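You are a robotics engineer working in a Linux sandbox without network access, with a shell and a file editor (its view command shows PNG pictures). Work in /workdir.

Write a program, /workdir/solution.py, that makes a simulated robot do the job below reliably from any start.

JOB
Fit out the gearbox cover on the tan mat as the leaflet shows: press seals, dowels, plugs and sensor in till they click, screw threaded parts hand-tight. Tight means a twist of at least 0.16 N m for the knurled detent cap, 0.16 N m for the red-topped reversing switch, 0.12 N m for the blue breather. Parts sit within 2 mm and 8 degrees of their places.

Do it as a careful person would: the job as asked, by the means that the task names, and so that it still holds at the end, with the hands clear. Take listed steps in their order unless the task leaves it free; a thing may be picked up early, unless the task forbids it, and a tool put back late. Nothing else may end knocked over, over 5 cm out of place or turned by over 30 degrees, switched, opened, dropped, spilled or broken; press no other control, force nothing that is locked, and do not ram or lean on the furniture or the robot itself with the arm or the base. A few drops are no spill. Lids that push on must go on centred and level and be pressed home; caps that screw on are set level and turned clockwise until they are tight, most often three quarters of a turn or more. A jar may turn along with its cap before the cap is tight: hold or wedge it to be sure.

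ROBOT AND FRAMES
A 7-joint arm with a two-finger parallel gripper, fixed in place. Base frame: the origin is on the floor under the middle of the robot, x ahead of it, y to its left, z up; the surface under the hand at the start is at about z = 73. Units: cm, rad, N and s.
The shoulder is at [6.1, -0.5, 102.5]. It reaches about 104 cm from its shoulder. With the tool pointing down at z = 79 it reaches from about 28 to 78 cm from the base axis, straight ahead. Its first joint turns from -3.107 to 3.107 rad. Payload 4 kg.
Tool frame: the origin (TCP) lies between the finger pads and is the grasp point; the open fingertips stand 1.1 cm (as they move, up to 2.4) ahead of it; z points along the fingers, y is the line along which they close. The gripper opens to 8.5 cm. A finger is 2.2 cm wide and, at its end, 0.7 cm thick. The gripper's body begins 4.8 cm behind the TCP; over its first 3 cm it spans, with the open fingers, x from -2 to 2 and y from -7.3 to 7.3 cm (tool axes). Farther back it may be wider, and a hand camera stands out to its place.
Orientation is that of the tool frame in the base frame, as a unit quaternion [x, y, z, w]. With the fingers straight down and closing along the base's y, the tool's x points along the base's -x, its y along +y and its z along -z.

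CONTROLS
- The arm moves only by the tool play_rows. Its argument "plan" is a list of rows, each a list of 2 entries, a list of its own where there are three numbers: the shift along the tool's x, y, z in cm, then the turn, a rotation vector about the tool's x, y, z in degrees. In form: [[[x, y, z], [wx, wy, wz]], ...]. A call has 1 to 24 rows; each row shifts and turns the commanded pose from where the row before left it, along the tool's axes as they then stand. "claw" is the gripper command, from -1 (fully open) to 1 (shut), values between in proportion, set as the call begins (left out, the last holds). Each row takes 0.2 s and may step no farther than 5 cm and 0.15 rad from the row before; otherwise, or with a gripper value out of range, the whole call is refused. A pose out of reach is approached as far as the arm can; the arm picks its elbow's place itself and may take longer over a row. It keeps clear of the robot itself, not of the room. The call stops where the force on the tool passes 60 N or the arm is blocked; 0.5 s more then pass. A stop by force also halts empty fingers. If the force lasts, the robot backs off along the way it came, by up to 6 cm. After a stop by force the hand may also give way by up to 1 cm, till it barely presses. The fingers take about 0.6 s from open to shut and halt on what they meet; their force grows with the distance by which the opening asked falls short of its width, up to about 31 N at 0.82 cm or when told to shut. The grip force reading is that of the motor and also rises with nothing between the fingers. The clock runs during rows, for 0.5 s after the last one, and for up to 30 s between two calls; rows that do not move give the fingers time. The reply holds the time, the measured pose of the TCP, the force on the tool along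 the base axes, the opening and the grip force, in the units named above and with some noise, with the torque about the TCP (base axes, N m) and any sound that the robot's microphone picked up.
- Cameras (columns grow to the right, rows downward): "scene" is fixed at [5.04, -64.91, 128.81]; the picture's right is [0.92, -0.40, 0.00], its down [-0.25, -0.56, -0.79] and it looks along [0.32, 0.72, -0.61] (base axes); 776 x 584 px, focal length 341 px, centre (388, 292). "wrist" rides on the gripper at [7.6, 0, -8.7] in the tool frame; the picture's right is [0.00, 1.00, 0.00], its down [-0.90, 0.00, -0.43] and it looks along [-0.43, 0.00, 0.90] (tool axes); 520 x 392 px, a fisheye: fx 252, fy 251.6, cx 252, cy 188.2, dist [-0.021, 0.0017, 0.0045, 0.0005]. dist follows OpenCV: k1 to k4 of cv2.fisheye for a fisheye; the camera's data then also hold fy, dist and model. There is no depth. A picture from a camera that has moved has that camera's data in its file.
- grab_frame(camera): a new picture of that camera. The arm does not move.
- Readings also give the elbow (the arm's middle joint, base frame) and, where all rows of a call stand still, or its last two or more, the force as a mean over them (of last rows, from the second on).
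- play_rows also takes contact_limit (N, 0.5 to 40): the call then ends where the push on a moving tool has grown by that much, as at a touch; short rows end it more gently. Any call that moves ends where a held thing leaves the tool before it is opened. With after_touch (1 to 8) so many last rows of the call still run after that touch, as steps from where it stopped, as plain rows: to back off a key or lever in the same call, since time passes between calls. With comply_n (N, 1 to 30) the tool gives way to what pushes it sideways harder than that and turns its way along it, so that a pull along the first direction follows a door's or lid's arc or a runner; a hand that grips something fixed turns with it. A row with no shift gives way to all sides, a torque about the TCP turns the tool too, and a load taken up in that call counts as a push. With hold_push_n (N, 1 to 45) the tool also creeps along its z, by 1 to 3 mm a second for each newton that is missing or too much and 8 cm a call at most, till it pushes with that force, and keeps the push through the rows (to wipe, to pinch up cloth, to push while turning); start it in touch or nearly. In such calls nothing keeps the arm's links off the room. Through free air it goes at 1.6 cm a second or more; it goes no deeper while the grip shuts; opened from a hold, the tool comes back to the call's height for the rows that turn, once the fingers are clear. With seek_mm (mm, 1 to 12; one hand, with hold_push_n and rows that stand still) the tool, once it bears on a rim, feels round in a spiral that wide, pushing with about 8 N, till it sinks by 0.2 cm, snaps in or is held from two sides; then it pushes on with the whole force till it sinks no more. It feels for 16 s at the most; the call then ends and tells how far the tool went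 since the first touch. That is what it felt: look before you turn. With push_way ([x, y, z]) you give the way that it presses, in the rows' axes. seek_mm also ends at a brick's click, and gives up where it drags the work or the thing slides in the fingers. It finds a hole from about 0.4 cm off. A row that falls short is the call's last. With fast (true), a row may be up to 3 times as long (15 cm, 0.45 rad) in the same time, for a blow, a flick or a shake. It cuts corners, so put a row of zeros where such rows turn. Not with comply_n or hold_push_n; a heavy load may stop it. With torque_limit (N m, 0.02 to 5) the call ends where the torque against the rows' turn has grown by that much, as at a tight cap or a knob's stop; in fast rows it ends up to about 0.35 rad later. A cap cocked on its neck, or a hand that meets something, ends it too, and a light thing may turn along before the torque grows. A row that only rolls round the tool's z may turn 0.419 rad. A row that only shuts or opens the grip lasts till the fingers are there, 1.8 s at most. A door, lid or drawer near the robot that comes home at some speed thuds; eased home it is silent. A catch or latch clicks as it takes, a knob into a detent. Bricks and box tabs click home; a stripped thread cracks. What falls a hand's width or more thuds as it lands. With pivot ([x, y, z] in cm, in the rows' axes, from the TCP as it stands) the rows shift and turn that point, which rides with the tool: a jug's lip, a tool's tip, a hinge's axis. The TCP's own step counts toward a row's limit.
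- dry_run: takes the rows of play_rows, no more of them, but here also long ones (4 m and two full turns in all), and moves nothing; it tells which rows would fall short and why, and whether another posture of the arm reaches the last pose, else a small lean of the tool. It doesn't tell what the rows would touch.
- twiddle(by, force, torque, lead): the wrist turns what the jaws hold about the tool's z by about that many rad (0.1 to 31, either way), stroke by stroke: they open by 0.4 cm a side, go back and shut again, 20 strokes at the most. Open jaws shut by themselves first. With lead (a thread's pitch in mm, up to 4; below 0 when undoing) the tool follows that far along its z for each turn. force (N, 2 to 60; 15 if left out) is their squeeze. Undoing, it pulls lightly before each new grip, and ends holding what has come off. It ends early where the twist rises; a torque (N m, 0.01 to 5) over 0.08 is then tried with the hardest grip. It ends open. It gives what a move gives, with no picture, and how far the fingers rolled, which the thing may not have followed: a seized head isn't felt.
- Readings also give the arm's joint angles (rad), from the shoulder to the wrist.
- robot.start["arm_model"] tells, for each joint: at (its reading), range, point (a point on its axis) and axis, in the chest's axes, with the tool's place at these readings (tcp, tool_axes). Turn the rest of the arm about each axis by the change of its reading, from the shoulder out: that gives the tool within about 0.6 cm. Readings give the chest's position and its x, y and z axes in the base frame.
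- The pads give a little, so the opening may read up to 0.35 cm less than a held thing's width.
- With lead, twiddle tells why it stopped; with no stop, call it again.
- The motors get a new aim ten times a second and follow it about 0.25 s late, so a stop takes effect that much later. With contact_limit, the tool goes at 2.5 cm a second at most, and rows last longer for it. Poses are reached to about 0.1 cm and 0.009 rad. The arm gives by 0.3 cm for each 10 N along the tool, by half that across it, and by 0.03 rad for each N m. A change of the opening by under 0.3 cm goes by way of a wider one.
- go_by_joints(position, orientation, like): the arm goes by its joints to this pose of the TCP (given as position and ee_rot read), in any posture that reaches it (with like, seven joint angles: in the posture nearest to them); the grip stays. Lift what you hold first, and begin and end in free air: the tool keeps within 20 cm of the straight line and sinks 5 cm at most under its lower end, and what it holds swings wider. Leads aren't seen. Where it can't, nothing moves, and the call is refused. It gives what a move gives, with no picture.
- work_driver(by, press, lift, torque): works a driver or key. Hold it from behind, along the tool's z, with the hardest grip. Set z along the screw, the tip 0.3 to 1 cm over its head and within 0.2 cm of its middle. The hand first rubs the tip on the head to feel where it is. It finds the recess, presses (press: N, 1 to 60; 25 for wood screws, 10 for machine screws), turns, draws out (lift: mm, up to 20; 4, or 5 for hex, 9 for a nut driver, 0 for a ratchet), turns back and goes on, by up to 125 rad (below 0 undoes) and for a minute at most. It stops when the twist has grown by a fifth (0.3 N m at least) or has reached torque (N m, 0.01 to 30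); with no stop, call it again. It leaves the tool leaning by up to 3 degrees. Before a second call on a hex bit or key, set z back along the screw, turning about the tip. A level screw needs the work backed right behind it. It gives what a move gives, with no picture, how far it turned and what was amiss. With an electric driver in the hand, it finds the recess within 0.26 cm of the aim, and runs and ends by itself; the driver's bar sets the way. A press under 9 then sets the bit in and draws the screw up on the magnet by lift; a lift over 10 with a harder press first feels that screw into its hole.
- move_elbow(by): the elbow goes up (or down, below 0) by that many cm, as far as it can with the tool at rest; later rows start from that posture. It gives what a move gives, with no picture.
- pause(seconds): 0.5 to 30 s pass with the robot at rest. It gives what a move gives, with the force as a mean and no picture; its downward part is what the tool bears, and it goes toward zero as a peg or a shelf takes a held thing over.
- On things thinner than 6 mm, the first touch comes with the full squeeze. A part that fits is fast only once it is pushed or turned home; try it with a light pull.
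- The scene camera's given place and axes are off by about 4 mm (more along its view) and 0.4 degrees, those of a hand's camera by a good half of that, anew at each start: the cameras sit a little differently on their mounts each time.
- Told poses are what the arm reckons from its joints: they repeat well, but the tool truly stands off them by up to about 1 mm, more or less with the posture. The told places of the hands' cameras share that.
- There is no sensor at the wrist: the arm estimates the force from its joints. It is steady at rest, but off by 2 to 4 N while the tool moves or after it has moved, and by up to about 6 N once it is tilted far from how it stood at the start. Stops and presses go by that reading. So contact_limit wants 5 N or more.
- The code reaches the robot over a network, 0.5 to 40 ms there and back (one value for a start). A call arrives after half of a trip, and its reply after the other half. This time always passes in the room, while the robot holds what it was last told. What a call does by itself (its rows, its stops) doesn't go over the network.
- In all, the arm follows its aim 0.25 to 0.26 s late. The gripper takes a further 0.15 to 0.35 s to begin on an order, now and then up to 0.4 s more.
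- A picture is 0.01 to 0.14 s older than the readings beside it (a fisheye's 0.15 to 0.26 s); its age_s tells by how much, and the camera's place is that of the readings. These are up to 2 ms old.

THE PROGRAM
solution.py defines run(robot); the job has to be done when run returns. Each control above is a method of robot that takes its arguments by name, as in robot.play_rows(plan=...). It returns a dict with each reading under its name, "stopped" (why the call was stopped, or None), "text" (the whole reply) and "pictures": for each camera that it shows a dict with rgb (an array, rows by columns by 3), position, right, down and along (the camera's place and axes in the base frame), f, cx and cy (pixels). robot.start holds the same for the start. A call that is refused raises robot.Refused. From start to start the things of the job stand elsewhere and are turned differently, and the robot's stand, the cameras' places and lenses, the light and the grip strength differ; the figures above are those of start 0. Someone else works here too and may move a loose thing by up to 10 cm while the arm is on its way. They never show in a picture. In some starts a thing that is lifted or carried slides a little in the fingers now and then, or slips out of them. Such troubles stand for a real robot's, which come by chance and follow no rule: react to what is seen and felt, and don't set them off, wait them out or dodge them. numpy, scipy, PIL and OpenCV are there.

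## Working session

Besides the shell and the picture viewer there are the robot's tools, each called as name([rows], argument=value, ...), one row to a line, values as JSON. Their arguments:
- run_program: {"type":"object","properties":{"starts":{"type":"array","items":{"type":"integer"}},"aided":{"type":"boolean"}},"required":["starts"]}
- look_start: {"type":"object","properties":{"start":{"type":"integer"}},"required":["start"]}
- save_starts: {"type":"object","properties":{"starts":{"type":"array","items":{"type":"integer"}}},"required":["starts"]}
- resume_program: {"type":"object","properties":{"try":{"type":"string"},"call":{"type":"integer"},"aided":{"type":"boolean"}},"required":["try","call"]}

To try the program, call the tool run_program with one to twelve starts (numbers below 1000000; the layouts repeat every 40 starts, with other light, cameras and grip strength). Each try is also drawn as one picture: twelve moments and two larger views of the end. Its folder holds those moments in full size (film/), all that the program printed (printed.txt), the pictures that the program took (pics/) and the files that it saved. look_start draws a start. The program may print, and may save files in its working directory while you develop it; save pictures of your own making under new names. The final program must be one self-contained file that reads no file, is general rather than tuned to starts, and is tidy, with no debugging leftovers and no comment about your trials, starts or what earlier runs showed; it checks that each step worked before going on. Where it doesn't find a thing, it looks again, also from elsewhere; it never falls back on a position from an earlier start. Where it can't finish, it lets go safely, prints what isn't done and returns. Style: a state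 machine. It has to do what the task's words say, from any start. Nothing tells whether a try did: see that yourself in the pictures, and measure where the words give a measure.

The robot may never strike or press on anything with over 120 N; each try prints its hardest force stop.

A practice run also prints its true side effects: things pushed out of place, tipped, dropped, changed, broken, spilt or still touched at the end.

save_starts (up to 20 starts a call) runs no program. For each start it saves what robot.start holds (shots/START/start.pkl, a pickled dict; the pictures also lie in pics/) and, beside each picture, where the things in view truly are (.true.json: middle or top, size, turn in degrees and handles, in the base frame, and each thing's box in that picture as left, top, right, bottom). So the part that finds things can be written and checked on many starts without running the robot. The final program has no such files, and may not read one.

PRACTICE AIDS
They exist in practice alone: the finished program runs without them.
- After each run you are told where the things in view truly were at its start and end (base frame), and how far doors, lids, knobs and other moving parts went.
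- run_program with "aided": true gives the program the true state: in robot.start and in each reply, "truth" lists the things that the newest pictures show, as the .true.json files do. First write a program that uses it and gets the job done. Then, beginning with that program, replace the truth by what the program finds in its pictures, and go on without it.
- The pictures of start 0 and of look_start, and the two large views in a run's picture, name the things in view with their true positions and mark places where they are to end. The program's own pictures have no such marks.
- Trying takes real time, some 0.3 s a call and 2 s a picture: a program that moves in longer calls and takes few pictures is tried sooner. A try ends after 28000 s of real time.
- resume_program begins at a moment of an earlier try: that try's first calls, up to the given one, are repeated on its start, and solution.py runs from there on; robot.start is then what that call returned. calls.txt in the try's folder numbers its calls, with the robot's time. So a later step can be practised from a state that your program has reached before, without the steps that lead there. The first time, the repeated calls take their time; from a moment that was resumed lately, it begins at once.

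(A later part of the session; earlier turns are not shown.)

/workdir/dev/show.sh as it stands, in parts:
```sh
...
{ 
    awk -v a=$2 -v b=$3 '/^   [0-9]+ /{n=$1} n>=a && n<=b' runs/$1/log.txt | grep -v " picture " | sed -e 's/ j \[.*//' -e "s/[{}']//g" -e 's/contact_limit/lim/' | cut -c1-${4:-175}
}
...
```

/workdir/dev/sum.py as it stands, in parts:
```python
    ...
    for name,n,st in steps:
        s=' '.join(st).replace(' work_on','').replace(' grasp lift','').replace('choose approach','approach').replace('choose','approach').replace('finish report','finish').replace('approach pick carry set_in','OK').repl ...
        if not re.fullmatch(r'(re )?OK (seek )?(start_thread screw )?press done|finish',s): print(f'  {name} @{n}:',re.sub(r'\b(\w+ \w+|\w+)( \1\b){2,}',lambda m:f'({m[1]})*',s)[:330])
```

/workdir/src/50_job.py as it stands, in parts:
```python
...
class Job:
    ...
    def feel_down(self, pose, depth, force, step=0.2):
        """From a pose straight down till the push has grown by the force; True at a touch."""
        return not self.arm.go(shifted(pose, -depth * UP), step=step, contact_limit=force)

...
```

run_program(starts=[264,265,266,267,268,269,270,271,272,273], aided=true)

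```text
start 264: the program ran to its end; ended at 508 s after 281 calls; force stops 0; side effects: none; picture: runs/025_start264/film.png
truly, at the start (base frame, cm): large ball bearing middle [26.5, 28.5, 73.8], turned -21.0 degrees; small ball bearing middle [54.3, -3.5, 73.7], turned 101.0 degrees; detent plunger middle [39.8, 7.6, 74.9], turned 86.0 degrees; green detent spring middle [55.6, 3.8, 74.3], turned 124.0 degrees; large oil seal middle [38.0, 36.2, 73.6], turned -60.0 degrees; small oil seal middle [66.3, -14.8, 73.6], turned -136.0 degrees; hollow dowel middle [40.2, 42.5, 74.1], turned -178.0 degrees; hollow dowel middle [43.5, 12.6, 74.1], turned 87.0 degrees; yellow port plug middle [45.1, 46.4, 73.8], turned -36.0 degrees; yellow port plug middle [33.8, 14.0, 73.8], turned -40.0 degrees; yellow port plug middle [35.6, 19.1, 73.8], turned -36.0 degrees; knurled detent cap middle [32.5, 25.4, 74.3], turned -42.0 degrees; black speed sensor middle [79.9, 6.4, 75.2], turned -1.0 degrees; red-topped reversing switch middle [89.6, 15.2, 74.6], turned -15.0 degrees; blue breather middle [79.8, -3.6, 74.7], turned 131.0 degrees; planet gear middle [21.6, 48.4, 74.2], turned 42.0 degrees
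truly, at the end (base frame, cm): large ball bearing middle [48.5, 25.6, 77.0], turned -39.0 degrees; small ball bearing middle [55.9, 22.8, 76.9], turned 125.0 degrees; detent plunger middle [39.8, 7.6, 74.9], turned 86.0 degrees; green detent spring middle [55.6, 3.8, 74.3], turned 124.0 degrees; large oil seal middle [48.5, 25.6, 77.5], turned -65.0 degrees; small oil seal middle [55.9, 22.8, 77.5], turned 180.0 degrees; hollow dowel middle [40.2, 42.5, 74.1], turned -178.0 degrees; hollow dowel middle [43.5, 12.6, 74.1], turned 87.0 degrees; yellow port plug middle [45.1, 46.4, 73.8], turned -36.0 degrees; yellow port plug middle [33.8, 14.0, 73.8], turned -40.0 degrees; yellow port plug middle [35.6, 19.1, 73.8], turned -36.0 degrees; knurled detent cap middle [32.5, 25.4, 74.3], turned -42.0 degrees; black speed sensor middle [79.9, 6.4, 75.2], turned -1.0 degrees; red-topped reversing switch middle [89.6, 15.2, 74.6], turned -15.0 degrees; blue breather middle [79.8, -3.6, 74.7], turned 131.0 degrees; gearbox cover leaflet middle [69.7, 34.3, 86.3], turned -45.0 degrees
All parts are fitted.

start 265: the program ran to its end; ended at 426 s after 214 calls; force stops 0; side effects: none; picture: runs/025_start265/film.png
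truly, at the start (base frame, cm): large ball bearing middle [19.6, 47.2, 73.8], turned 47.0 degrees; small ball bearing middle [46.3, 8.0, 73.7], turned 103.0 degrees; detent plunger middle [55.2, 2.7, 74.9], turned 93.0 degrees; green detent spring middle [40.7, 43.9, 74.3], turned -44.0 degrees; large oil seal middle [31.6, 46.7, 73.6], turned 41.0 degrees; small oil seal middle [63.3, -3.8, 73.6], turned 53.0 degrees; hollow dowel middle [24.2, 40.9, 74.1], turned 73.0 degrees; hollow dowel middle [65.8, 5.0, 74.1], turned -169.0 degrees; yellow port plug middle [32.4, 24.2, 73.8], turned -145.0 degrees; yellow port plug middle [18.0, 33.5, 73.8], turned -96.0 degrees; yellow port plug middle [39.3, 14.6, 73.8], turned 48.0 degrees; knurled detent cap middle [36.9, 61.0, 74.3], turned -8.0 degrees; black speed sensor middle [52.9, -2.9, 75.2], turned 148.0 degrees; red-topped reversing switch middle [70.6, 12.0, 74.6], turned 96.0 degrees; blue breather middle [71.3, 4.0, 74.7], turned 127.0 degrees; gearbox cover leaflet middle [64.7, 39.8, 86.3], turned -45.0 degrees
truly, at the end (base frame, cm): large ball bearing middle [41.4, 32.7, 77.0], turned 20.0 degrees; small ball bearing middle [48.8, 29.8, 76.9], turned 128.0 degrees; detent plunger middle [55.2, 2.7, 74.9], turned 93.0 degrees; green detent spring middle [40.7, 43.9, 74.3], turned -44.0 degrees; large oil seal middle [42.5, 31.9, 77.9], turned 34.0 degrees; small oil seal middle [48.8, 29.8, 77.5], turned -35.0 degrees; hollow dowel middle [24.2, 40.9, 74.1], turned 73.0 degrees; hollow dowel middle [65.8, 5.0, 74.1], turned -169.0 degrees; yellow port plug middle [32.4, 24.2, 73.8], turned -145.0 degrees; yellow port plug middle [18.0, 33.5, 73.8], turned -96.0 degrees; yellow port plug middle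 [39.3, 14.6, 73.8], turned 48.0 degrees; knurled detent cap middle [36.9, 61.0, 74.3], turned -8.0 degrees; black speed sensor middle [52.9, -2.9, 75.2], turned 148.0 degrees; red-topped reversing switch middle [70.6, 12.0, 74.6], turned 96.0 degrees; blue breather middle [71.3, 4.0, 74.7], turned 127.0 degrees; gearbox cover leaflet middle [64.7, 39.8, 86.3], turned -45.0 degrees
All parts are fitted.

start 266: the program ran to its end; ended at 743 s after 380 calls; force stops 0; side effects: none; picture: runs/025_start266/film.png
truly, at the start (base frame, cm): large ball bearing middle [49.0, 66.6, 73.8], turned 150.0 degrees; small ball bearing middle [42.4, 27.0, 73.7], turned -74.0 degrees; detent plunger middle [64.1, 5.1, 74.9], turned 128.0 degrees; green detent spring middle [65.2, 20.8, 74.3], turned 17.0 degrees; large oil seal middle [38.3, 59.0, 73.6], turned 1.0 degrees; small oil seal middle [71.9, 11.3, 73.6], turned -47.0 degrees; hollow dowel middle [44.4, 32.5, 74.1], turned 122.0 degrees; hollow dowel middle [62.9, 17.3, 74.1], turned 157.0 degrees; yellow port plug middle [33.0, 41.9, 73.8], turned -149.0 degrees; yellow port plug middle [25.3, 50.3, 73.8], turned 37.0 degrees; yellow port plug middle [53.7, 21.0, 73.8], turned -56.0 degrees; knurled detent cap middle [34.4, 49.0, 74.3], turned -35.0 degrees; black speed sensor middle [49.2, 31.0, 75.2], turned -74.0 degrees; red-topped reversing switch middle [88.8, 25.5, 74.6], turned 119.0 degrees; blue breather middle [64.8, 12.9, 74.7], turned -123.0 degrees
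truly, at the end (base frame, cm): large ball bearing middle [52.1, 43.2, 77.0], turned 100.0 degrees; small ball bearing middle [59.4, 40.5, 76.9], turned -89.0 degrees; detent plunger middle [64.1, 5.1, 74.9], turned 128.0 degrees; green detent spring middle [65.2, 20.8, 74.3], turned 17.0 degrees; large oil seal middle [51.1, 44.2, 77.9], turned -14.0 degrees; small oil seal middle [59.4, 40.4, 77.5], turned -132.0 degrees; hollow dowel middle [44.4, 32.5, 74.1], turned 122.0 degrees; hollow dowel middle [62.9, 17.3, 74.1], turned 157.0 degrees; yellow port plug middle [33.0, 41.9, 73.8], turned -149.0 degrees; yellow port plug middle [25.3, 50.3, 73.8], turned 37.0 degrees; yellow port plug middle [53.7, 21.0, 73.8], turned -56.0 degrees; knurled detent cap middle [34.4, 49.0, 74.3], turned -35.0 degrees; black speed sensor middle [49.2, 31.0, 75.2], turned -74.0 degrees; red-topped reversing switch middle [88.8, 25.5, 74.6], turned 119.0 degrees; blue breather middle [64.8, 12.9, 74.7], turned -123.0 degrees; gearbox cover leaflet middle [74.7, 51.1, 86.3], turned -44.0 degrees
All parts are fitted.

start 267: the program ran to its end; ended at 500 s after 274 calls; force stops 0; side effects: ec seal small on the floor; picture: runs/025_start267/film.png
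truly, at the start (base frame, cm): large ball bearing middle [30.4, 37.8, 73.8], turned 68.0 degrees; small ball bearing middle [54.9, 5.5, 73.7], turned 16.0 degrees; detent plunger middle [41.9, 16.4, 74.9], turned -3.0 degrees; green detent spring middle [36.6, 25.1, 74.3], turned -61.0 degrees; large oil seal middle [25.0, 54.7, 73.6], turned 167.0 degrees; small oil seal middle [60.1, 0.7, 73.6], turned -165.0 degrees; hollow dowel middle [38.3, 42.7, 74.1], turned -124.0 degrees; hollow dowel middle [71.0, 14.6, 74.1], turned 34.0 degrees; yellow port plug middle [30.7, 47.5, 73.8], turned 43.0 degrees; yellow port plug middle [20.7, 42.0, 73.8], turned -4.0 degrees; yellow port plug middle [43.6, 22.4, 73.8], turned 102.0 degrees; knurled detent cap middle [35.9, 55.3, 74.3], turned -87.0 degrees; black speed sensor middle [30.5, 24.1, 75.2], turned 52.0 degrees; red-topped reversing switch middle [47.0, 13.8, 74.6], turned 176.0 degrees; blue breather middle [71.2, 6.2, 74.7], turned -1.0 degrees
truly, at the end (base frame, cm): large ball bearing middle [45.0, 36.2, 77.0], turned 57.0 degrees; small ball bearing middle [52.3, 33.4, 76.9], turned 47.0 degrees; detent plunger middle [41.9, 16.4, 74.9], turned -3.0 degrees; green detent spring middle [36.6, 25.1, 74.3], turned -61.0 degrees; large oil seal middle [45.0, 36.2, 77.5], turned 109.0 degrees; hollow dowel middle [38.3, 42.7, 74.1], turned -124.0 degrees; hollow dowel middle [71.0, 14.6, 74.1], turned 34.0 degrees; yellow port plug middle [30.7, 47.5, 73.8], turned 43.0 degrees; yellow port plug middle [20.7, 42.0, 73.8], turned -4.0 degrees; yellow port plug middle [43.6, 22.4, 73.8], turned 102.0 degrees; knurled detent cap middle [35.9, 55.3, 74.3], turned -87.0 degrees; black speed sensor middle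 [27.3, 24.0, 74.0], turned 1.0 degrees; red-topped reversing switch middle [47.0, 13.8, 74.6], turned 176.0 degrees; blue breather middle [71.2, 6.2, 74.7], turned -1.0 degrees; gearbox cover leaflet middle [67.5, 44.0, 86.3], turned -46.0 degrees; sun shaft bearing middle [24.8, 65.0, 73.6], turned -128.0 degrees
Not done: small oil seal (small): it was not found.

start 268: the program ran to its end; ended at 780 s after 373 calls; force stops 0; side effects: none; picture: runs/025_start268/film.png
truly, at the start (base frame, cm): large ball bearing middle [36.5, 58.5, 73.8], turned 159.0 degrees; small ball bearing middle [49.2, 19.9, 73.7], turned 179.0 degrees; detent plunger middle [90.1, 23.1, 74.9], turned 55.0 degrees; green detent spring middle [47.0, 46.9, 74.3], turned -159.0 degrees; large oil seal middle [33.0, 33.4, 73.6], turned 48.0 degrees; small oil seal middle [69.6, 0.5, 73.6], turned -171.0 degrees; hollow dowel middle [34.3, 44.2, 74.1], turned -146.0 degrees; hollow dowel middle [45.1, 15.8, 74.1], turned 95.0 degrees; yellow port plug middle [46.5, 56.4, 73.8], turned 63.0 degrees; yellow port plug middle [33.5, 50.6, 73.8], turned -105.0 degrees; yellow port plug middle [43.7, 51.2, 73.8], turned 71.0 degrees; knurled detent cap middle [40.9, 43.4, 74.3], turned -75.0 degrees; black speed sensor middle [59.0, 3.7, 75.2], turned -74.0 degrees; red-topped reversing switch middle [54.6, 11.1, 74.6], turned 31.0 degrees; blue breather middle [71.0, 18.3, 74.1], turned -108.0 degrees; bronze planet bush middle [15.6, 50.9, 74.2], turned 170.0 degrees
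truly, at the end (base frame, cm): large ball bearing middle [52.1, 36.2, 77.0], turned 135.0 degrees; small ball bearing middle [59.4, 33.4, 76.9], turned -175.0 degrees; detent plunger middle [90.1, 23.1, 74.9], turned 55.0 degrees; green detent spring middle [47.0, 46.9, 74.3], turned -159.0 degrees; large oil seal middle [52.0, 36.2, 77.5], turned 0.0 degrees; small oil seal middle [59.4, 33.4, 77.5], turned 162.0 degrees; hollow dowel middle [34.3, 44.2, 74.1], turned -146.0 degrees; hollow dowel middle [45.1, 15.8, 74.1], turned 95.0 degrees; yellow port plug middle [46.5, 56.4, 73.8], turned 63.0 degrees; yellow port plug middle [33.5, 50.6, 73.8], turned -105.0 degrees; yellow port plug middle [43.7, 51.2, 73.8], turned 71.0 degrees; knurled detent cap middle [40.9, 43.4, 74.3], turned -75.0 degrees; black speed sensor middle [59.0, 3.7, 75.2], turned -74.0 degrees; red-topped reversing switch middle [54.6, 11.1, 74.6], turned 31.0 degrees; blue breather middle [71.0, 18.3, 74.1], turned -108.0 degrees; gearbox cover leaflet middle [75.7, 43.6, 86.3], turned -46.0 degrees
All parts are fitted.

start 269: the program ran to its end; ended at 541 s after 281 calls; force stops 0; side effects: none; picture: runs/025_start269/film.png
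truly, at the start (base frame, cm): large ball bearing middle [32.0, 39.9, 73.8], turned -117.0 degrees; small ball bearing middle [64.1, -5.6, 73.7], turned 156.0 degrees; detent plunger middle [84.7, 12.3, 74.9], turned -49.0 degrees; green detent spring middle [42.4, 20.8, 74.3], turned -70.0 degrees; large oil seal middle [34.2, 26.3, 73.6], turned -84.0 degrees; small oil seal middle [79.2, 7.1, 73.6], turned 108.0 degrees; hollow dowel middle [55.1, 8.7, 74.1], turned 41.0 degrees; hollow dowel middle [40.5, 30.9, 74.1], turned -10.0 degrees; yellow port plug middle [27.2, 34.0, 73.8], turned 33.0 degrees; yellow port plug middle [43.7, 39.7, 73.8], turned 48.0 degrees; yellow port plug middle [64.6, 4.3, 73.8], turned 60.0 degrees; knurled detent cap middle [49.0, 61.1, 74.3], turned -160.0 degrees; black speed sensor middle [75.5, 14.9, 75.2], turned 21.0 degrees; red-topped reversing switch middle [51.7, 5.4, 74.6], turned 62.0 degrees; blue breather middle [72.1, -1.5, 74.7], turned 26.0 degrees
truly, at the end (base frame, cm): large ball bearing middle [52.1, 29.1, 77.0], turned -138.0 degrees; small ball bearing middle [59.4, 26.3, 76.9], turned -174.0 degrees; detent plunger middle [84.7, 12.3, 74.9], turned -49.0 degrees; green detent spring middle [42.4, 20.8, 74.3], turned -70.0 degrees; large oil seal middle [52.0, 29.1, 77.5], turned -161.0 degrees; small oil seal middle [59.4, 26.3, 77.5], turned 72.0 degrees; hollow dowel middle [55.1, 8.7, 74.1], turned 41.0 degrees; hollow dowel middle [40.5, 30.9, 74.1], turned -10.0 degrees; yellow port plug middle [27.2, 34.0, 73.8], turned 33.0 degrees; yellow port plug middle [43.7, 39.7, 73.8], turned 48.0 degrees; yellow port plug middle [64.6, 4.3, 73.8], turned 60.0 degrees; knurled detent cap middle [49.0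, 61.1, 74.3], turned -160.0 degrees; black speed sensor middle [75.5, 14.9, 75.2], turned 21.0 degrees; red-topped reversing switch middle [51.7, 5.4, 74.6], turned 62.0 degrees; blue breather middle [72.1, -1.5, 74.7], turned 26.0 degrees; gearbox cover leaflet middle [73.2, 37.9, 86.3], turned -44.0 degrees
All parts are fitted.

start 270: the program ran to its end; ended at 605 s after 306 calls; force stops 0; side effects: none; picture: runs/025_start270/film.png
truly, at the start (base frame, cm): large ball bearing middle [25.1, 46.3, 73.8], turned -110.0 degrees; small ball bearing middle [55.4, 5.2, 73.7], turned -97.0 degrees; detent plunger middle [57.8, 0.3, 74.9], turned 65.0 degrees; green detent spring middle [25.4, 29.6, 74.3], turned -60.0 degrees; large oil seal middle [26.3, 59.7, 73.6], turned -155.0 degrees; small oil seal middle [65.3, 6.2, 73.6], turned -153.0 degrees; hollow dowel middle [42.4, 11.7, 74.1], turned 39.0 degrees; hollow dowel middle [68.6, 16.8, 74.1], turned 51.0 degrees; yellow port plug middle [12.3, 50.1, 73.8], turned -177.0 degrees; yellow port plug middle [22.9, 26.1, 73.8], turned -48.0 degrees; yellow port plug middle [18.3, 32.0, 73.8], turned -70.0 degrees; knurled detent cap middle [36.7, 62.3, 74.3], turned -121.0 degrees; black speed sensor middle [36.0, 16.7, 75.2], turned -15.0 degrees; red-topped reversing switch middle [57.5, 19.5, 74.6], turned 41.0 degrees; blue breather middle [76.0, 27.7, 74.7], turned -40.0 degrees; bronze planet bush middle [1.4, 50.9, 74.2], turned 170.0 degrees
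truly, at the end (base frame, cm): large ball bearing middle [37.9, 36.2, 77.0], turned -131.0 degrees; small ball bearing middle [45.2, 33.4, 76.9], turned 1.0 degrees; detent plunger middle [57.8, 0.3, 74.9], turned 65.0 degrees; green detent spring middle [25.4, 29.6, 74.3], turned -60.0 degrees; large oil seal middle [39.1, 35.9, 77.9], turned -170.0 degrees; small oil seal middle [45.3, 33.4, 77.5], turned 140.0 degrees; hollow dowel middle [42.4, 11.7, 74.1], turned 39.0 degrees; hollow dowel middle [68.6, 16.8, 74.1], turned 51.0 degrees; yellow port plug middle [12.3, 50.1, 73.8], turned -177.0 degrees; yellow port plug middle [22.9, 26.1, 73.8], turned -48.0 degrees; yellow port plug middle [18.3, 32.0, 73.8], turned -70.0 degrees; knurled detent cap middle [36.7, 62.3, 74.3], turned -121.0 degrees; black speed sensor middle [36.0, 16.7, 75.2], turned -15.0 degrees; red-topped reversing switch middle [57.5, 19.5, 74.6], turned 41.0 degrees; blue breather middle [76.0, 27.7, 74.7], turned -40.0 degrees; gearbox cover leaflet middle [58.4, 46.0, 86.3], turned -44.0 degrees
All parts are fitted.

start 271: the program ran to its end; ended at 752 s after 351 calls; force stops 0; side effects: none; picture: runs/025_start271/film.png
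truly, at the start (base frame, cm): large ball bearing middle [51.6, 39.1, 73.8], turned 69.0 degrees; small ball bearing middle [55.1, 2.5, 73.7], turned -168.0 degrees; detent plunger middle [44.1, 15.1, 74.9], turned 32.0 degrees; green detent spring middle [32.5, 26.5, 74.3], turned -127.0 degrees; large oil seal middle [38.6, 30.7, 73.6], turned -52.0 degrees; small oil seal middle [85.4, -1.1, 73.6], turned -94.0 degrees; hollow dowel middle [30.1, 37.9, 74.1], turned -124.0 degrees; hollow dowel middle [48.4, 13.3, 74.1], turned 72.0 degrees; yellow port plug middle [46.8, 33.2, 73.8], turned 128.0 degrees; yellow port plug middle [33.1, 19.9, 73.8], turned 97.0 degrees; yellow port plug middle [60.2, -1.5, 73.8], turned 139.0 degrees; knurled detent cap middle [37.7, 45.2, 74.3], turned -143.0 degrees; black speed sensor middle [55.6, 11.2, 75.2], turned -140.0 degrees; red-topped reversing switch middle [46.0, 9.4, 74.6], turned -120.0 degrees; blue breather middle [77.4, -7.1, 74.7], turned 171.0 degrees; bronze planet bush middle [14.2, 46.7, 74.2], turned -76.0 degrees
truly, at the end (base frame, cm): large ball bearing middle [55.6, 25.6, 77.0], turned 35.0 degrees; small ball bearing middle [63.0, 22.7, 76.9], turned -147.0 degrees; detent plunger middle [44.1, 15.1, 74.9], turned 32.0 degrees; green detent spring middle [32.5, 26.5, 74.3], turned -127.0 degrees; large oil seal middle [54.3, 26.0, 77.9], turned -72.0 degrees; small oil seal middle [63.1, 22.6, 77.8], turned -115.0 degrees; hollow dowel middle [30.1, 37.9, 74.1], turned -124.0 degrees; hollow dowel middle [48.4, 13.3, 74.1], turned 72.0 degrees; yellow port plug middle [46.8, 33.2, 73.8], turned 128.0 degrees; yellow port plug middle [33.1, 19.9, 73.8], turned 97.0 degrees; yellow port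 plug middle [60.2, -1.5, 73.8], turned 139.0 degrees; knurled detent cap middle [37.7, 45.2, 74.3], turned -143.0 degrees; black speed sensor middle [55.6, 11.2, 75.2], turned -140.0 degrees; red-topped reversing switch middle [46.0, 9.4, 74.6], turned -120.0 degrees; blue breather middle [77.4, -7.1, 74.7], turned 171.0 degrees; gearbox cover leaflet middle [76.8, 34.3, 86.3], turned -45.0 degrees
Fault: 'NoneType' object has no attribute 'part'
Not done: small oil seal (small): it was not found.

start 272: the program ran to its end; ended at 1051 s after 520 calls; force stops 0; side effects: none; picture: runs/025_start272/film.png
truly, at the start (base frame, cm): large ball bearing middle [45.1, 44.7, 73.8], turned 176.0 degrees; small ball bearing middle [39.9, 14.0, 73.7], turned -55.0 degrees; detent plunger middle [69.3, 3.7, 74.9], turned -159.0 degrees; green detent spring middle [33.4, 23.1, 74.3], turned 110.0 degrees; large oil seal middle [30.5, 44.4, 73.6], turned -10.0 degrees; small oil seal middle [62.9, -2.1, 73.6], turned -53.0 degrees; hollow dowel middle [39.5, 59.8, 74.1], turned 34.0 degrees; hollow dowel middle [75.2, 7.9, 74.1], turned -13.0 degrees; yellow port plug middle [27.8, 35.7, 73.8], turned 119.0 degrees; yellow port plug middle [44.8, 9.3, 73.8], turned 79.0 degrees; yellow port plug middle [30.9, 27.1, 73.8], turned -178.0 degrees; knurled detent cap middle [34.7, 33.2, 74.3], turned -131.0 degrees; black speed sensor middle [80.1, 17.1, 75.2], turned 136.0 degrees; red-topped reversing switch middle [53.2, 5.9, 74.6], turned 175.0 degrees; blue breather middle [49.8, 13.8, 74.7], turned -45.0 degrees; gearbox cover leaflet middle [67.5, 44.1, 86.3], turned -45.0 degrees
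truly, at the end (base frame, cm): large ball bearing middle [48.6, 32.6, 77.0], turned 131.0 degrees; small ball bearing middle [55.9, 29.8, 76.9], turned -28.0 degrees; detent plunger middle [69.3, 3.7, 74.9], turned -159.0 degrees; green detent spring middle [33.4, 23.1, 74.3], turned 110.0 degrees; large oil seal middle [48.5, 32.7, 77.5], turned -39.0 degrees; small oil seal middle [55.9, 29.8, 77.5], turned -141.0 degrees; hollow dowel middle [39.5, 59.8, 74.1], turned 34.0 degrees; hollow dowel middle [75.2, 7.9, 74.1], turned -13.0 degrees; yellow port plug middle [27.8, 35.7, 73.8], turned 119.0 degrees; yellow port plug middle [44.8, 9.3, 73.8], turned 79.0 degrees; yellow port plug middle [30.9, 27.1, 73.8], turned -178.0 degrees; knurled detent cap middle [34.7, 33.2, 74.3], turned -131.0 degrees; black speed sensor middle [80.1, 17.1, 75.2], turned 136.0 degrees; red-topped reversing switch middle [53.2, 5.9, 74.6], turned 175.0 degrees; blue breather middle [49.8, 13.8, 74.7], turned -45.0 degrees; gearbox cover leaflet middle [67.5, 44.1, 86.3], turned -45.0 degrees
All parts are fitted.

start 273: the program ran to its end; ended at 392 s after 217 calls; force stops 0; side effects: none; picture: runs/025_start273/film.png
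truly, at the start (base frame, cm): large ball bearing middle [48.4, 56.4, 73.8], turned -162.0 degrees; small ball bearing middle [59.6, 16.2, 73.7], turned -76.0 degrees; detent plunger middle [85.2, 27.6, 74.9], turned 54.0 degrees; green detent spring middle [53.7, 20.6, 74.3], turned 20.0 degrees; large oil seal middle [38.7, 54.8, 73.6], turned -49.0 degrees; small oil seal middle [81.2, 18.7, 73.6], turned 136.0 degrees; hollow dowel middle [27.5, 40.9, 74.1], turned 153.0 degrees; hollow dowel middle [36.2, 33.0, 74.1], turned -84.0 degrees; yellow port plug middle [28.1, 47.7, 73.8], turned 19.0 degrees; yellow port plug middle [34.4, 39.3, 73.8], turned 31.0 degrees; yellow port plug middle [20.5, 51.2, 73.8], turned 29.0 degrees; knurled detent cap middle [49.6, 71.2, 74.3], turned 143.0 degrees; black speed sensor middle [64.7, 5.7, 75.2], turned -28.0 degrees; red-topped reversing switch middle [66.9, 23.3, 74.6], turned -158.0 degrees; blue breather middle [87.9, 22.6, 74.7], turned -50.0 degrees; bronze planet bush middle [15.6, 58.0, 74.2], turned 170.0 degrees
truly, at the end (base frame, cm): large ball bearing middle [52.1, 43.3, 77.0], turned -172.0 degrees; small ball bearing middle [59.4, 40.4, 76.9], turned -60.0 degrees; detent plunger middle [85.2, 27.6, 74.9], turned 54.0 degrees; green detent spring middle [53.7, 20.6, 74.3], turned 20.0 degrees; large oil seal middle [51.3, 44.0, 78.0], turned -65.0 degrees; small oil seal middle [59.4, 40.4, 77.5], turned 73.0 degrees; hollow dowel middle [27.5, 40.9, 74.1], turned 153.0 degrees; hollow dowel middle [36.2, 33.0, 74.1], turned -84.0 degrees; yellow port plug middle [28.1, 47.7, 73.8], turned 19.0 degrees; yellow port plug middle [34.4, 39.3, 73.8], turned 31.0 degrees; yellow port plug middle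 [20.5, 51.2, 73.8], turned 29.0 degrees; knurled detent cap middle [49.6, 71.2, 74.3], turned 143.0 degrees; black speed sensor middle [64.7, 5.7, 75.2], turned -28.0 degrees; red-topped reversing switch middle [66.9, 23.3, 74.6], turned -158.0 degrees; blue breather middle [87.9, 22.6, 74.7], turned -50.0 degrees; gearbox cover leaflet middle [73.5, 53.2, 86.3], turned -45.0 degrees
All parts are fitted.
```

```bash
cd /workdir; for s in 265 273; do echo == $s; awk '/DROP/{c++} /^next_step large oil/{exit} /^carry large oil/{p=1} p' runs/025_start$s/log.txt | grep -v " picture " | sed -e 's/ j \[.*//' -e "s/[{}']//g" -e 's/contact_limit/lim/' | cut -c1-170 | grep -vE "claw: -1.0" | head -40; done
```

```text
== 265
carry large oil seal/large sw -0 tilt 0
  TRUTH carry [31.6, 46.8, 76.5] yaw 41.0 tilt 0 z [75.9, 77.1] from bore [-9.75 14.14] in hand off [ 0.17 -0.03  0.02]
  DROP bore off [ 1.  -0.1  0. ]
   85 t146 10  p[42.36, 32.6, 81.54] f[0, 0, 0] w4.36 g3.1 
   86 t148 4 claw: -0.81 p[42.39, 32.58, 81.54] f[0, 0, 0] w7.72 g0.0 
   87 t149 1  p[42.38, 32.64, 83.57] f[0, 0, 0] w7.72 g0.1 
lost large oil seal/large sw 1 tilt 0
  TRUTH lost [42.8, 32.6, 77.9] yaw 25.0 tilt 23 z [75.8, 79.9] from bore [ 1.45 -0.06] in hand off [0.3  0.31 3.86]
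   89 t151 5  p[42.36, 32.65, 83.51] f[1, 1, 1] w7.72 g0.1 
   90 t152 1  p[42.37, 32.61, 86.6] f[-2, -1, 2] w7.72 g0.1 
search large oil seal/large sw 1 tilt 1
  missing [] odd [(large oil se, [42.7, 32.6, 77.6], [0.37, -0.06, 0.93], 13617, 4749)]
choose large oil seal/large sw 93 tilt 12
  TRUE [([42.8, 32.6, 77.9], 23)]
approach large oil seal/large sw 93 tilt 12
   106 t208 19 claw: -0.77 p[46.31, 32.72, 84.22] f[0, 0, 2] w7.52 g0.1 
pick large oil seal/large sw -38 tilt -25
  part [42.49 32.67 77.08] axis [ 0.37 -0.06  0.93] q 2.87 grip cost 5.97 w 5.646812616929189 open 7.5 tilt -25
   107 t209 1 claw: -0.77 p[45.51, 32.69, 82.42] f[0, 0, 2] w7.52 g0.0 
   108 t210 1  p[44.79, 32.66, 80.78] f[0, 0, 2] w7.52 g0.1 
   109 t211 5 lim: 10 p[43.74, 32.67, 78.64] f[0, 0, 2] w7.52 g0.1 
   110 t212 1  p[43.98, 32.71, 78.8] f[0, 0, 1] w7.52 g0.1 
   111 t213 1  p[43.76, 32.59, 78.76] f[0, 0, 1] w7.52 g0.0 
   112 t214 1  p[43.89, 32.68, 78.77] f[0, 0, 1] w7.52 g0.2 
grasp large oil seal/large sw -40 tilt -25
   113 t215 3 claw: -0.02 p[43.92, 32.64, 78.76] f[0, -1, 2] w5.72 g33.4 
lift large oil seal/large sw -40 tilt -25
take_out large oil seal/large sw -40 tilt -25
  TRUTH take_out [42.8, 32.6, 77.9] yaw 25.0 tilt 23 z [75.8, 80.0] from bore [ 1.45 -0.06] in hand off [-0.03  0.02 -0.28]
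stuck large oil seal/large sw -40 tilt -25
   115 t216 3 claw: -0.54 p[43.83, 32.68, 78.76] f[1, 0, 1] w6.6 g0.0 
   116 t217 2  p[44.77, 32.67, 80.56] f[0, 0, 0] w6.6 g0.1 
   117 t218 2  p[45.59, 32.66, 82.37] f[1, 0, 0] w6.6 g0.0 
press large oil seal/large sw -39 tilt -25
  TRUTH press [42.8, 32.6, 77.9] yaw 24.0 tilt 23 z [75.8, 79.9] from bore [ 1.45 -0.06]
   119 t220 7 claw: 0.04 p[41.31, 32.71, 82.87] f[1, 0, 1] w4.08 g0.0 
   120 t222 4 lim: 8 p[41.34, 32.67, 81.31] f[1, 1, 1] w4.08 g0.0 
   121 t224 15 lim: 14 p[41.48, 32.54, 80.79] f[1, -1, 4] w4.12 g0.6 stopped in row 12: TOUCH
   122 t225 1  p[41.24, 32.79, 81.03] f[0, 0, 1] w4.08 g0.4 
   123 t229 17 lim: 26 p[41.66, 32.37, 80.66] f[0, -1, 0] w4.0 g0.4 stopped in row 17: TOUCH
== 273
carry large oil seal/large sw 0 tilt 0
  TRUTH carry [38.9, 54.7, 76.5] yaw -49.0 tilt 0 z [75.8, 77.1] from bore [-13.22  11.31] in hand off [-0.07  0.13 -0.04]
  DROP bore off [-0.7  0.3  0. ]
   85 t151 10  p[51.42, 43.77, 81.37] f[3, 1, -1] w4.37 g3.7 
   86 t153 4 claw: -0.81 p[51.45, 43.73, 81.39] f[3, 3, 1] w7.72 g0.0 
   87 t153 1  p[51.38, 43.65, 83.3] f[2, 2, 1] w7.72 g0.1 
lost large oil seal/large sw -1 tilt -0
  TRUTH lost [51.4, 43.6, 78.1] yaw -64.0 tilt 13 z [76.6, 79.5] from bore [-0.72  0.21] in hand off [0.03 0.05 3.34]
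   89 t155 5  p[51.42, 43.69, 83.35] f[1, 0, 2] w7.72 g0.1 
   90 t156 1  p[51.48, 43.69, 86.33] f[1, 0, 0] w7.72 g0.0 
search large oil seal/large sw -1 tilt -0
  missing [] odd [(large oil se, [51.5, 43.7, 78.2], [-0.22, 0.18, 0.96], 13664, 3667)]
choose large oil seal/large sw 91 tilt 12
  TRUE [([51.4, 43.6, 78.1], 13)]
approach large oil seal/large sw 91 tilt 12
   106 t213 23 claw: -0.78 p[51.41, 43.76, 85.2] f[1, 3, 2] w7.63 g0.0 
pick large oil seal/large sw -74 tilt -0
  part [51.63 43.61 77.67] axis [-0.22  0.18  0.96] q 3.73 grip cost 3.35 w 5.699704970297049 open 7.6 tilt 0
   107 t213 1 claw: -0.78 p[51.53, 43.7, 83.25] f[2, 1, 2] w7.63 g0.1 
   108 t214 1  p[51.49, 43.77, 81.44] f[2, 3, 2] w7.63 g0.1 
   109 t216 5 lim: 10 p[51.53, 43.67, 79.13] f[1, 2, 3] w7.63 g0.1 
   110 t216 1  p[51.47, 43.75, 79.19] f[2, 3, 2] w7.63 g0.0 
grasp large oil seal/large sw -74 tilt 0
   111 t218 3 claw: -0.04 p[51.51, 43.72, 79.32] f[2, 3, 3] w5.24 g34.7 
lift large oil seal/large sw -74 tilt -0
take_out large oil seal/large sw -74 tilt -0
  TRUTH take_out [51.5, 43.7, 78.1] yaw -66.0 tilt 13 z [76.7, 79.6] from bore [-0.62  0.31] in hand off [0.01 0.02 0.15]
stuck large oil seal/large sw -74 tilt -0
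   113 t221 3 claw: -0.55 p[51.48, 43.7, 79.31] f[2, 0, 2] w6.65 g0.1 
   114 t222 2  p[51.39, 43.69, 81.22] f[2, 2, 0] w6.65 g0.0 
   115 t222 2  p[51.46, 43.69, 83.19] f[3, 1, -1] w6.65 g0.1 
press large oil seal/large sw -74 tilt 0
  TRUTH press [51.6, 43.7, 78.0] yaw -64.0 tilt 12 z [76.7, 79.4] from bore [-0.52  0.31]
   117 t225 11 claw: 0.04 p[52.12, 43.36, 82.81] f[2, 2, 1] w4.12 g0.0 
   118 t226 3 lim: 8 p[52.13, 43.43, 81.35] f[2, 1, 2] w4.12 g0.0 
   119 t231 16 lim: 14 p[52.36, 43.38, 80.75] f[4, 0, 4] w3.17 g1.7 stopped in row 16: TOUCH
   120 t232 1  p[51.85, 43.46, 80.73] f[1, 2, 0] w4.08 g0.0 
   121 t235 14 lim: 26 p[51.88, 43.62, 80.16] f[-6, 0, 18] w4.24 g4.1 
   122 t236 1  p[51.99, 43.52, 80.26] f[-7, 2, 12] w4.2 g4.5 
   123 t237 1  p[52.5, 43.05, 83.64] f[2, 2, 1] w4.08 g0.0 
```

```bash
cd /workdir; grep -A12 REFUSED runs/025_start271/log.txt | cut -c1-150 | head -20; for s in 264 265 266 267 268 269 270 271 272 273; do echo "$s: $(grep -E '^[a-zG]|DROP' runs/025_start$s/log.txt | awk '{print $1}' | tr '\n' ' ' | sed -e 's/choose approach pick grasp lift/P/g' -e 's/find_cover survey//' -e 's/next_step/|/g' -e 's/carry set_in/C/g' )"; done
```

```text
REFUSED Traceback (most recent call last):
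  File "solution.py", line 2039, in _run
    try: state = state()
                 ~~~~~^^
  File "solution.py", line 1814, in set_down
    if not self.grip.part.standing or self.failed:
           ^^^^^^^^^^^^^^
AttributeError: 'NoneType' object has no attribute 'part'

choose large ball bearing/large sw -15 tilt 0 j [0.8, 0.9, 0.0, 1.3, -0.0, 1.0, -0.2]
approach large ball bearing/large sw -15 tilt 0 j [0.8, 0.9, 0.0, 1.3, -0.0, 1.0, -0.2]
   72 t156 5 {'claw': -0.46} p[47.86, 41.46, 81.91] f[1, -1, -2] w6.19 g0.0 
   73 picture 25
264:  | P C press done | P C press done | P carry DROP lost search P take_out set_down inspect P carry lost search choose inspect P set_down inspect P C work_on press done | P carry DROP lost search P take_out set_down inspect P C work_on press done | finish report 
265:  | P C press done | P C press done | P carry DROP lost search P take_out stuck press done | P carry DROP lost search press retake take_out stuck press done | finish report 
266:  | P set_down P carry DROP lost search P take_out set_down inspect P C press done | P carry DROP lost search P take_out set_down inspect P C press done | P carry DROP lost search P take_out stuck press done | P carry DROP lost search press retake take_out lost search P take_out set_down inspect P C work_on press done | finish report 
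267:  | P C press done | P C press done | P carry DROP lost search P take_out stuck press done | P carry DROP lost search P take_out lost search press search GAVE | finish report 
268:  | P C press done | P C press done | P carry DROP lost search choose sweep pick grasp lift take_out set_down lost search P set_down inspect P C work_on press done | P carry DROP lost search press retake take_out lost search P take_out set_down inspect P lost search choose inspect P C work_on press done | finish report 
269:  | P carry DROP lost search press done | P C press done | P carry DROP lost search P take_out set_down inspect P C work_on press done | P carry DROP lost search P take_out set_down inspect P C work_on press done | finish report 
270:  | P C press done | P carry DROP lost search P take_out set_down inspect P C press done | P carry DROP lost search P take_out lost search P take_out stuck press done | P carry DROP lost search press retake take_out set_down inspect P C work_on press done | finish report 
271:  | P carry DROP lost search choose press retake take_out set_down P C press done | P C press done | P carry DROP lost search P take_out stuck press done | P set_down P carry DROP lost search press retake take_out lost search choose sweep pick grasp lift take_out lost search GAVE | finish report 
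272:  | P C press done | P C press done | P carry DROP lost search P take_out stuck press retake take_out lost search choose sweep pick grasp lift take_out stuck press retake take_out lost search P take_out set_down inspect P C work_on press retake take_out lost search P take_out stuck press retake take_out lost search P take_out set_down inspect P C work_on press done | P carry DROP lost search choose sweep pick grasp lift take_out set_down inspect P set_down inspect P set_down inspect P set_down inspect P C work_on press done | finish report 
273:  | P C press done | P C press done | P carry DROP lost search P take_out stuck press done | P set_down P carry DROP lost search P take_out set_down inspect P C work_on press done | finish report 
```

```bash
cd /workdir; f() { awk '/^carry small oil/{p=1} p' runs/025_start$1/log.txt | grep -v " picture " | sed -e 's/ j \[.*//' -e "s/[{}']//g" -e 's/contact_limit/lim/' | cut -c1-150 | grep -vE "claw: -1.0" | grep -E "TRU|part|missing|^[a-zG]|lim|claw|heard"; }; f 267 | sed -n '5,24p'; echo ======; f 271 | sed -n '5,50p'
```

```text
  TRUTH lost [51.7, 33.0, 77.9] yaw -164.0 tilt 14 z [76.7, 79.2] from bore [-0.7  -0.45] in hand off [-0.21  0.13  4.23]
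search small oil seal/small sw -30 tilt 0
  missing [] odd [(small oil se, [51.7, 33.0, 77.9], [-0.47, -0.48, 0.74], 6763, 3095)]
choose small oil seal/small sw 92 tilt 12
  TRUE [([51.7, 33.0, 77.9], 14)]
approach small oil seal/small sw 92 tilt 12
   152 t291 13 claw: -0.5 p[49.3, 31.25, 85.28] f[-3, -1, 1] w6.4 g0.0 
pick small oil seal/small sw -1 tilt 25
  part [51.95 33.28 77.51] axis [-0.47 -0.48  0.74] q 2.19 grip cost 5.68 w 4.492260301319458 open 6.4 tilt 25
   153 t292 1 claw: -0.5 p[49.89, 31.77, 83.37] f[-3, -1, 1] w6.4 g0.0 
   155 t294 5 lim: 10 p[51.34, 32.68, 79.77] f[-1, 0, 3] w6.4 g0.0 
grasp small oil seal/small sw -1 tilt 25
   158 t297 3 claw: 0.25 p[51.28, 32.69, 79.87] f[-1, -2, 2] w3.15 g3.8 
lift small oil seal/small sw -0 tilt 25
take_out small oil seal/small sw -0 tilt 25
  TRUTH take_out [51.8, 33.1, 78.2] yaw -165.0 tilt 8 z [77.2, 79.2] from bore [-0.6  -0.35] in hand off [ 0.25 -0.02 -0.2 ]
   160 t298 7 lim: 15 p[51.25, 32.68, 79.86] f[-2, -2, 0] w3.25 g0.0 stopped in row 1: the held thing left the tool; the commanded pose is now the mea
lost small oil seal/small sw -0 tilt 25
  TRUTH lost [51.7, 33.0, 78.2] yaw -165.0 tilt 6 z [77.3, 79.0] from bore [-0.7  -0.45] in hand off [ 0.16  0.01 -0.26]
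search small oil seal/small sw -0 tilt 25
======
  TRUTH lost [62.9, 23.1, 77.9] yaw -96.0 tilt 11 z [76.9, 79.0] from bore [0.04 0.44] in hand off [-0.07  0.07  3.88]
search small oil seal/small sw -15 tilt 0
  missing [small oil seal] odd []
press small oil seal/small sw -0 tilt 12
  TRUTH press [62.9, 23.1, 77.9] yaw -96.0 tilt 11 z [76.9, 79.0] from bore [0.04 0.44]
   253 t486 3 claw: 0.32 p[62.87, 22.6, 82.91] f[0, -1, 0] w2.89 g0.0 
   254 t488 4 lim: 8 p[62.84, 22.68, 81.27] f[-1, -2, 2] w2.89 g0.1 
   255 t490 15 lim: 14 p[62.87, 22.59, 80.95] f[-1, -1, 2] w2.93 g0.7 stopped in row 12: TOUCH
   257 t495 17 lim: 26 p[62.9, 22.59, 80.96] f[-1, -2, 2] w2.83 g0.9 stopped in row 17: TOUCH
retake small oil seal/small sw -0 tilt -0
  TRUTH retake [62.9, 23.2, 77.9] yaw -95.0 tilt 12 z [76.8, 79.0] from bore [0.04 0.54]
   261 t499 3 claw: -0.53 p[63.04, 22.63, 82.97] f[-1, 0, 1] w6.52 g0.0 
   262 t501 8 lim: 8 p[62.94, 22.72, 79.94] f[-1, 0, 0] w6.52 g0.0 
   263 t502 3 claw: 0.25 p[63.11, 22.72, 80.54] f[-1, -1, 0] w3.19 g0.0 stopped in row 3: the held thing left the tool; the commanded pose is now the 
take_out small oil seal/small sw -15 tilt 1
  TRUTH take_out [62.9, 23.6, 77.9] yaw -94.0 tilt 16 z [76.7, 79.2] from bore [0.04 0.94] in hand off [-0.03 -0.9   0.35]
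   265 t504 7 lim: 15 p[63.11, 22.72, 82.94] f[0, -1, -1] w3.19 g0.0 
lost small oil seal/small sw -15 tilt 1
  TRUTH lost [62.9, 23.6, 77.9] yaw -94.0 tilt 16 z [76.7, 79.2] from bore [0.04 0.94] in hand off [-0.06 -0.9   2.75]
search small oil seal/small sw -15 tilt 1
  missing [] odd [(small oil se, [63.2, 24.6, 76.4], [0.15, 0.99, 0.0], 3731, 2534)]
choose small oil seal/small sw 91 tilt 12
  TRUE [([62.9, 23.6, 77.9], 16)]
sweep small oil seal/small sw 0 tilt 0
pick small oil seal/small sw 0 tilt 0
  part [63.09 24.05 76.38] axis [0.15 0.99 0.  ] q 1.47 grip cost 12.58 w 4.447943162281689 open 5.5 tilt -25
   285 t590 11 claw: -0.3 p[63.19, 27.4, 82.42] f[-1, -2, -1] w5.53 g0.0 
   287 t592 5 lim: 10 p[63.14, 25.74, 78.79] f[0, -1, 0] w5.53 g0.0 
grasp small oil seal/small sw 67 tilt -25
   289 t595 3 claw: 0.26 p[62.95, 26.05, 78.76] f[-1, 0, 0] w3.19 g1.6 
lift small oil seal/small sw 66 tilt -25
take_out small oil seal/small sw 66 tilt -25
  TRUTH take_out [63.0, 22.7, 77.8] yaw -117.0 tilt 4 z [77.1, 78.5] from bore [0.14 0.04] in hand off [-2.31 -0.05 -0.5 ]
   291 t597 10 lim: 15 p[63.14, 25.85, 82.6] f[0, -2, -2] w3.12 g0.0 
lost small oil seal/small sw 67 tilt -25
  TRUTH lost [63.1, 22.6, 77.8] yaw -115.0 tilt 9 z [76.7, 78.9] from bore [ 0.24 -0.06] in hand off [-0.58 -0.13  2.95]
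search small oil seal/small sw 67 tilt -25
GAVE UP it was not found
  missing [] odd []
next_step small oil seal/small sw 0 tilt 12
finish small oil seal/small sw 0 tilt 12
report small oil seal/small sw 0 tilt 12
```

```bash
cd /workdir; echo "retake seals in unaided:"; grep -c -E "^retake .* oil" runs/019_*/log.txt runs/02[123]_*/log.txt | grep -v ":0"; for k in large small; do echo $k; grep -h -A1 -E "^grasp $k oil" runs/02[2345]_*/log.txt | grep -oE "w[0-9.]+ g[0-9.]+" | tr -d wg | sort -n | awk '{printf "%s/%s ", $1,$2}'; echo; done; echo retake; grep -h -A6 -E "^retake .* oil" runs/02[45]_*/log.txt | grep -E " 3 \{'claw" | grep -oE "w[0-9.]+ g[0-9.]+" | tr -d wg | sort -n | awk '{printf "%s/%s ", $1,$2}'
```

```text
retake seals in unaided:
runs/021_start202/log.txt:1
runs/021_start203/log.txt:1
runs/022_start220/log.txt:1
large
4.29/3.6 4.31/3.1 4.31/3.8 4.36/4.0 4.36/6.9 4.37/3.8 4.37/4.1 4.4/3.1 4.4/3.8 4.41/3.6 4.41/3.7 4.41/4.5 4.48/2.5 4.48/3.5 4.49/3.7 4.5/3.5 4.51/2.6 4.51/2.9 4.51/3.1 4.51/3.2 4.51/3.4 4.51/3.7 4.52/3.0 4.52/3.3 4.52/3.6 4.52/3.8 4.53/3.5 4.55/3.4 4.55/8.8 4.56/2.4 4.56/2.8 4.56/2.9 4.56/3.1 4.56/3.7 4.56/4.4 4.6/2.7 4.6/3.0 4.6/3.4 4.83/8.5 4.84/16.3 4.84/17.7 4.93/16.5 5.24/34.7 5.31/19.8 5.36/42.0 5.48/34.3 5.59/36.0 5.61/39.9 5.63/35.3 5.65/22.2 5.67/33.1 5.67/42.9 5.68/39.9 5.68/40.5 5.71/35.5 5.72/29.1 5.72/33.4 5.75/22.2 
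small
3.12/6.4 3.12/7.0 3.15/1.7 3.15/3.8 3.16/6.0 3.16/6.4 3.17/5.9 3.19/1.6 3.19/6.3 3.19/6.6 3.2/5.8 3.28/4.9 3.28/5.2 3.31/5.0 3.31/5.1 3.32/4.6 3.32/5.4 3.33/3.6 3.35/4.8 3.35/5.1 3.35/7.4 3.36/4.1 3.36/4.2 3.36/4.3 3.36/4.4 3.36/4.6 3.36/4.6 3.36/5.0 3.36/5.1 3.37/4.8 3.38/4.3 3.38/4.5 3.39/4.3 3.39/4.6 3.39/5.0 3.39/5.1 3.39/6.5 3.4/4.2 3.4/4.6 3.4/4.6 3.4/4.8 3.4/4.8 3.4/4.9 3.4/4.9 3.43/6.7 3.44/8.1 3.45/6.3 3.46/5.7 3.61/0.9 4.72/0.1 
retake
3.19/0.0 3.33/5.8 3.39/5.7 3.59/10.5 4.24/30.8 4.33/0.6 4.4/0.1 4.49/2.7 4.49/3.5 4.51/3.8 4.56/2.7 4.56/3.0 4.6/3.6 5.61/21.6 5.61/21.7 5.61/21.8 5.61/21.8 6.52/0.0 6.52/0.0 6.52/0.1 
```

```bash
cd /workdir; n=$(grep -n -E "^retake .* oil" runs/022_start220/log.txt | head -1 | cut -d: -f1); sed -n "$((n-22)),$((n+32))p" runs/022_start220/log.txt | grep -v " picture " | sed -e 's/ j \[.*//' -e "s/[{}']//g" -e 's/contact_limit/lim/' | cut -c1-130 | grep -vE "claw: -1.0"; awk '/^carry small oil/{p=1} p' runs/025_start267/log.txt | grep -A16 "^lost" | tail -n +17 | grep -v " picture " | sed -e 's/ j \[.*//' -e "s/[{}']//g" | cut -c1-150 | head -14
```

```text
   85 t163 5 lim: 10 p[68.58, -0.84, 75.49] f[0, 1, 4] w6.08 g0.1 
   86 t164 1  p[68.72, -0.84, 75.59] f[0, 2, 2] w6.08 g0.0 
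   87 t166 3 claw: 0.25 p[68.74, -0.81, 75.73] f[1, 3, 5] w3.35 g4.0 
   88 t167 4  p[68.71, -0.9, 78.58] f[1, 2, 0] w3.35 g4.3 
carry small oil seal/small sw 30 tilt -0
   89 t171 18  p[55.97, 30.0, 82.8] f[1, 2, 1] w3.35 g4.1 
set_in small oil seal/small sw -15 tilt 0
   90 t173 5 lim: 8 p[55.9, 29.81, 80.71] f[0, 1, 3] w3.35 g4.3 
   91 t174 1  p[55.88, 29.93, 80.71] f[0, 0, 2] w3.35 g4.1 
   92 t175 2 claw: 0.08 p[55.88, 29.92, 80.71] f[0, 0, 2] w3.94 g0.0 
   93 t180 22  p[55.98, 29.97, 80.27] f[-2, -1, 8] w4.02 g4.0 
   94 t182 3 claw: -0.22 p[55.98, 29.97, 80.24] f[0, 2, 2] w5.26 g0.1 
   95 t183 2  p[56.0, 29.94, 81.85] f[-1, 1, 0] w5.26 g0.1 
   96 t184 2  p[55.91, 29.96, 83.84] f[0, 1, 0] w5.26 g0.0 
press small oil seal/small sw -15 tilt 0
   97 t185 3 claw: 0.32 p[55.86, 29.82, 82.81] f[0, 1, 1] w2.89 g0.2 
   98 t186 3 lim: 8 p[55.9, 29.9, 81.37] f[0, 1, 2] w2.89 g0.0 
   99 t189 16 lim: 14 p[55.93, 29.84, 81.06] f[0, 2, 3] w2.89 g0.5 stopped in row 13: TOUCH
   100 t190 1  p[55.79, 30.01, 81.32] f[0, 0, 0] w2.89 g0.0 
   101 t194 19 lim: 26 p[56.07, 29.66, 81.04] f[-2, 2, 3] w2.77 g0.1 stopped in row 18: TOUCH
   102 t195 1  p[55.96, 29.94, 81.18] f[0, 1, 0] w2.92 g0.0 
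   103 t196 1  p[55.84, 29.79, 84.32] f[1, 1, 2] w2.92 g0.1 
retake small oil seal/small sw -0 tilt -0
   104 t197 3 claw: -0.29 p[55.97, 30.0, 83.24] f[1, 0, 3] w5.54 g0.1 
   105 t199 8 lim: 8 p[56.02, 30.02, 80.28] f[0, 1, 3] w5.54 g0.0 
   106 t201 3 claw: 0.25 p[56.16, 29.78, 80.56] f[0, -1, 4] w3.28 g1.2 
take_out small oil seal/small sw -15 tilt 0
   107 t203 6 lim: 15 p[56.02, 30.03, 82.65] f[0, 1, -1] w3.2 g0.0 
lost small oil seal/small sw -15 tilt 1
   108 t204 5  p[56.0, 30.01, 82.6] f[0, 0, 0] w3.2 g0.1 
   109 t205 1  p[55.99, 30.0, 85.63] f[1, 0, 0] w3.2 g0.1 
search small oil seal/small sw -15 tilt 0
   148 t265 16 claw: -1.0 p[48.71, 29.78, 85.86] f[-1, -1, 2] w8.51 g0.0 
--
lost small oil seal/small sw -0 tilt 25
  TRUTH lost [51.7, 33.0, 78.2] yaw -165.0 tilt 6 z [77.3, 79.0] from bore [-0.7  -0.45] in hand off [ 0.16  0.01 -0.26]
   162 t300 5  p[51.24, 32.68, 79.9] f[-2, -2, 0] w3.29 g5.6 
   163 t300 1  p[51.28, 32.62, 82.73] f[-3, 0, 0] w3.29 g5.2 
search small oil seal/small sw -0 tilt 25
   164 t302 6  p[40.85, 23.03, 104.09] f[0, -1, -1] w3.29 g5.2 
   165 t304 go_by_joints  p[40.9, 23.03, 104.06] f[-2, -2, -1] w3.29 g5.1 
   166 t306 10 claw: -1.0 p[47.48, 36.01, 84.83] f[0, -1, 1] w8.47 g0.1 heard: thud, thud
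   168 t311 18 claw: -1.0 p[50.31, 25.62, 84.9] f[-2, 0, 1] w8.47 g0.1 
   170 t316 24 claw: -1.0 p[52.31, 29.2, 85.83] f[-1, 0, -2] w8.47 g0.1 
   172 t319 6 claw: -1.0 p[41.45, 38.18, 86.07] f[-2, 0, -1] w8.47 g0.0 
   174 t322 13 claw: -1.0 p[45.06, 25.66, 91.93] f[-2, 0, -1] w8.47 g0.0 
```

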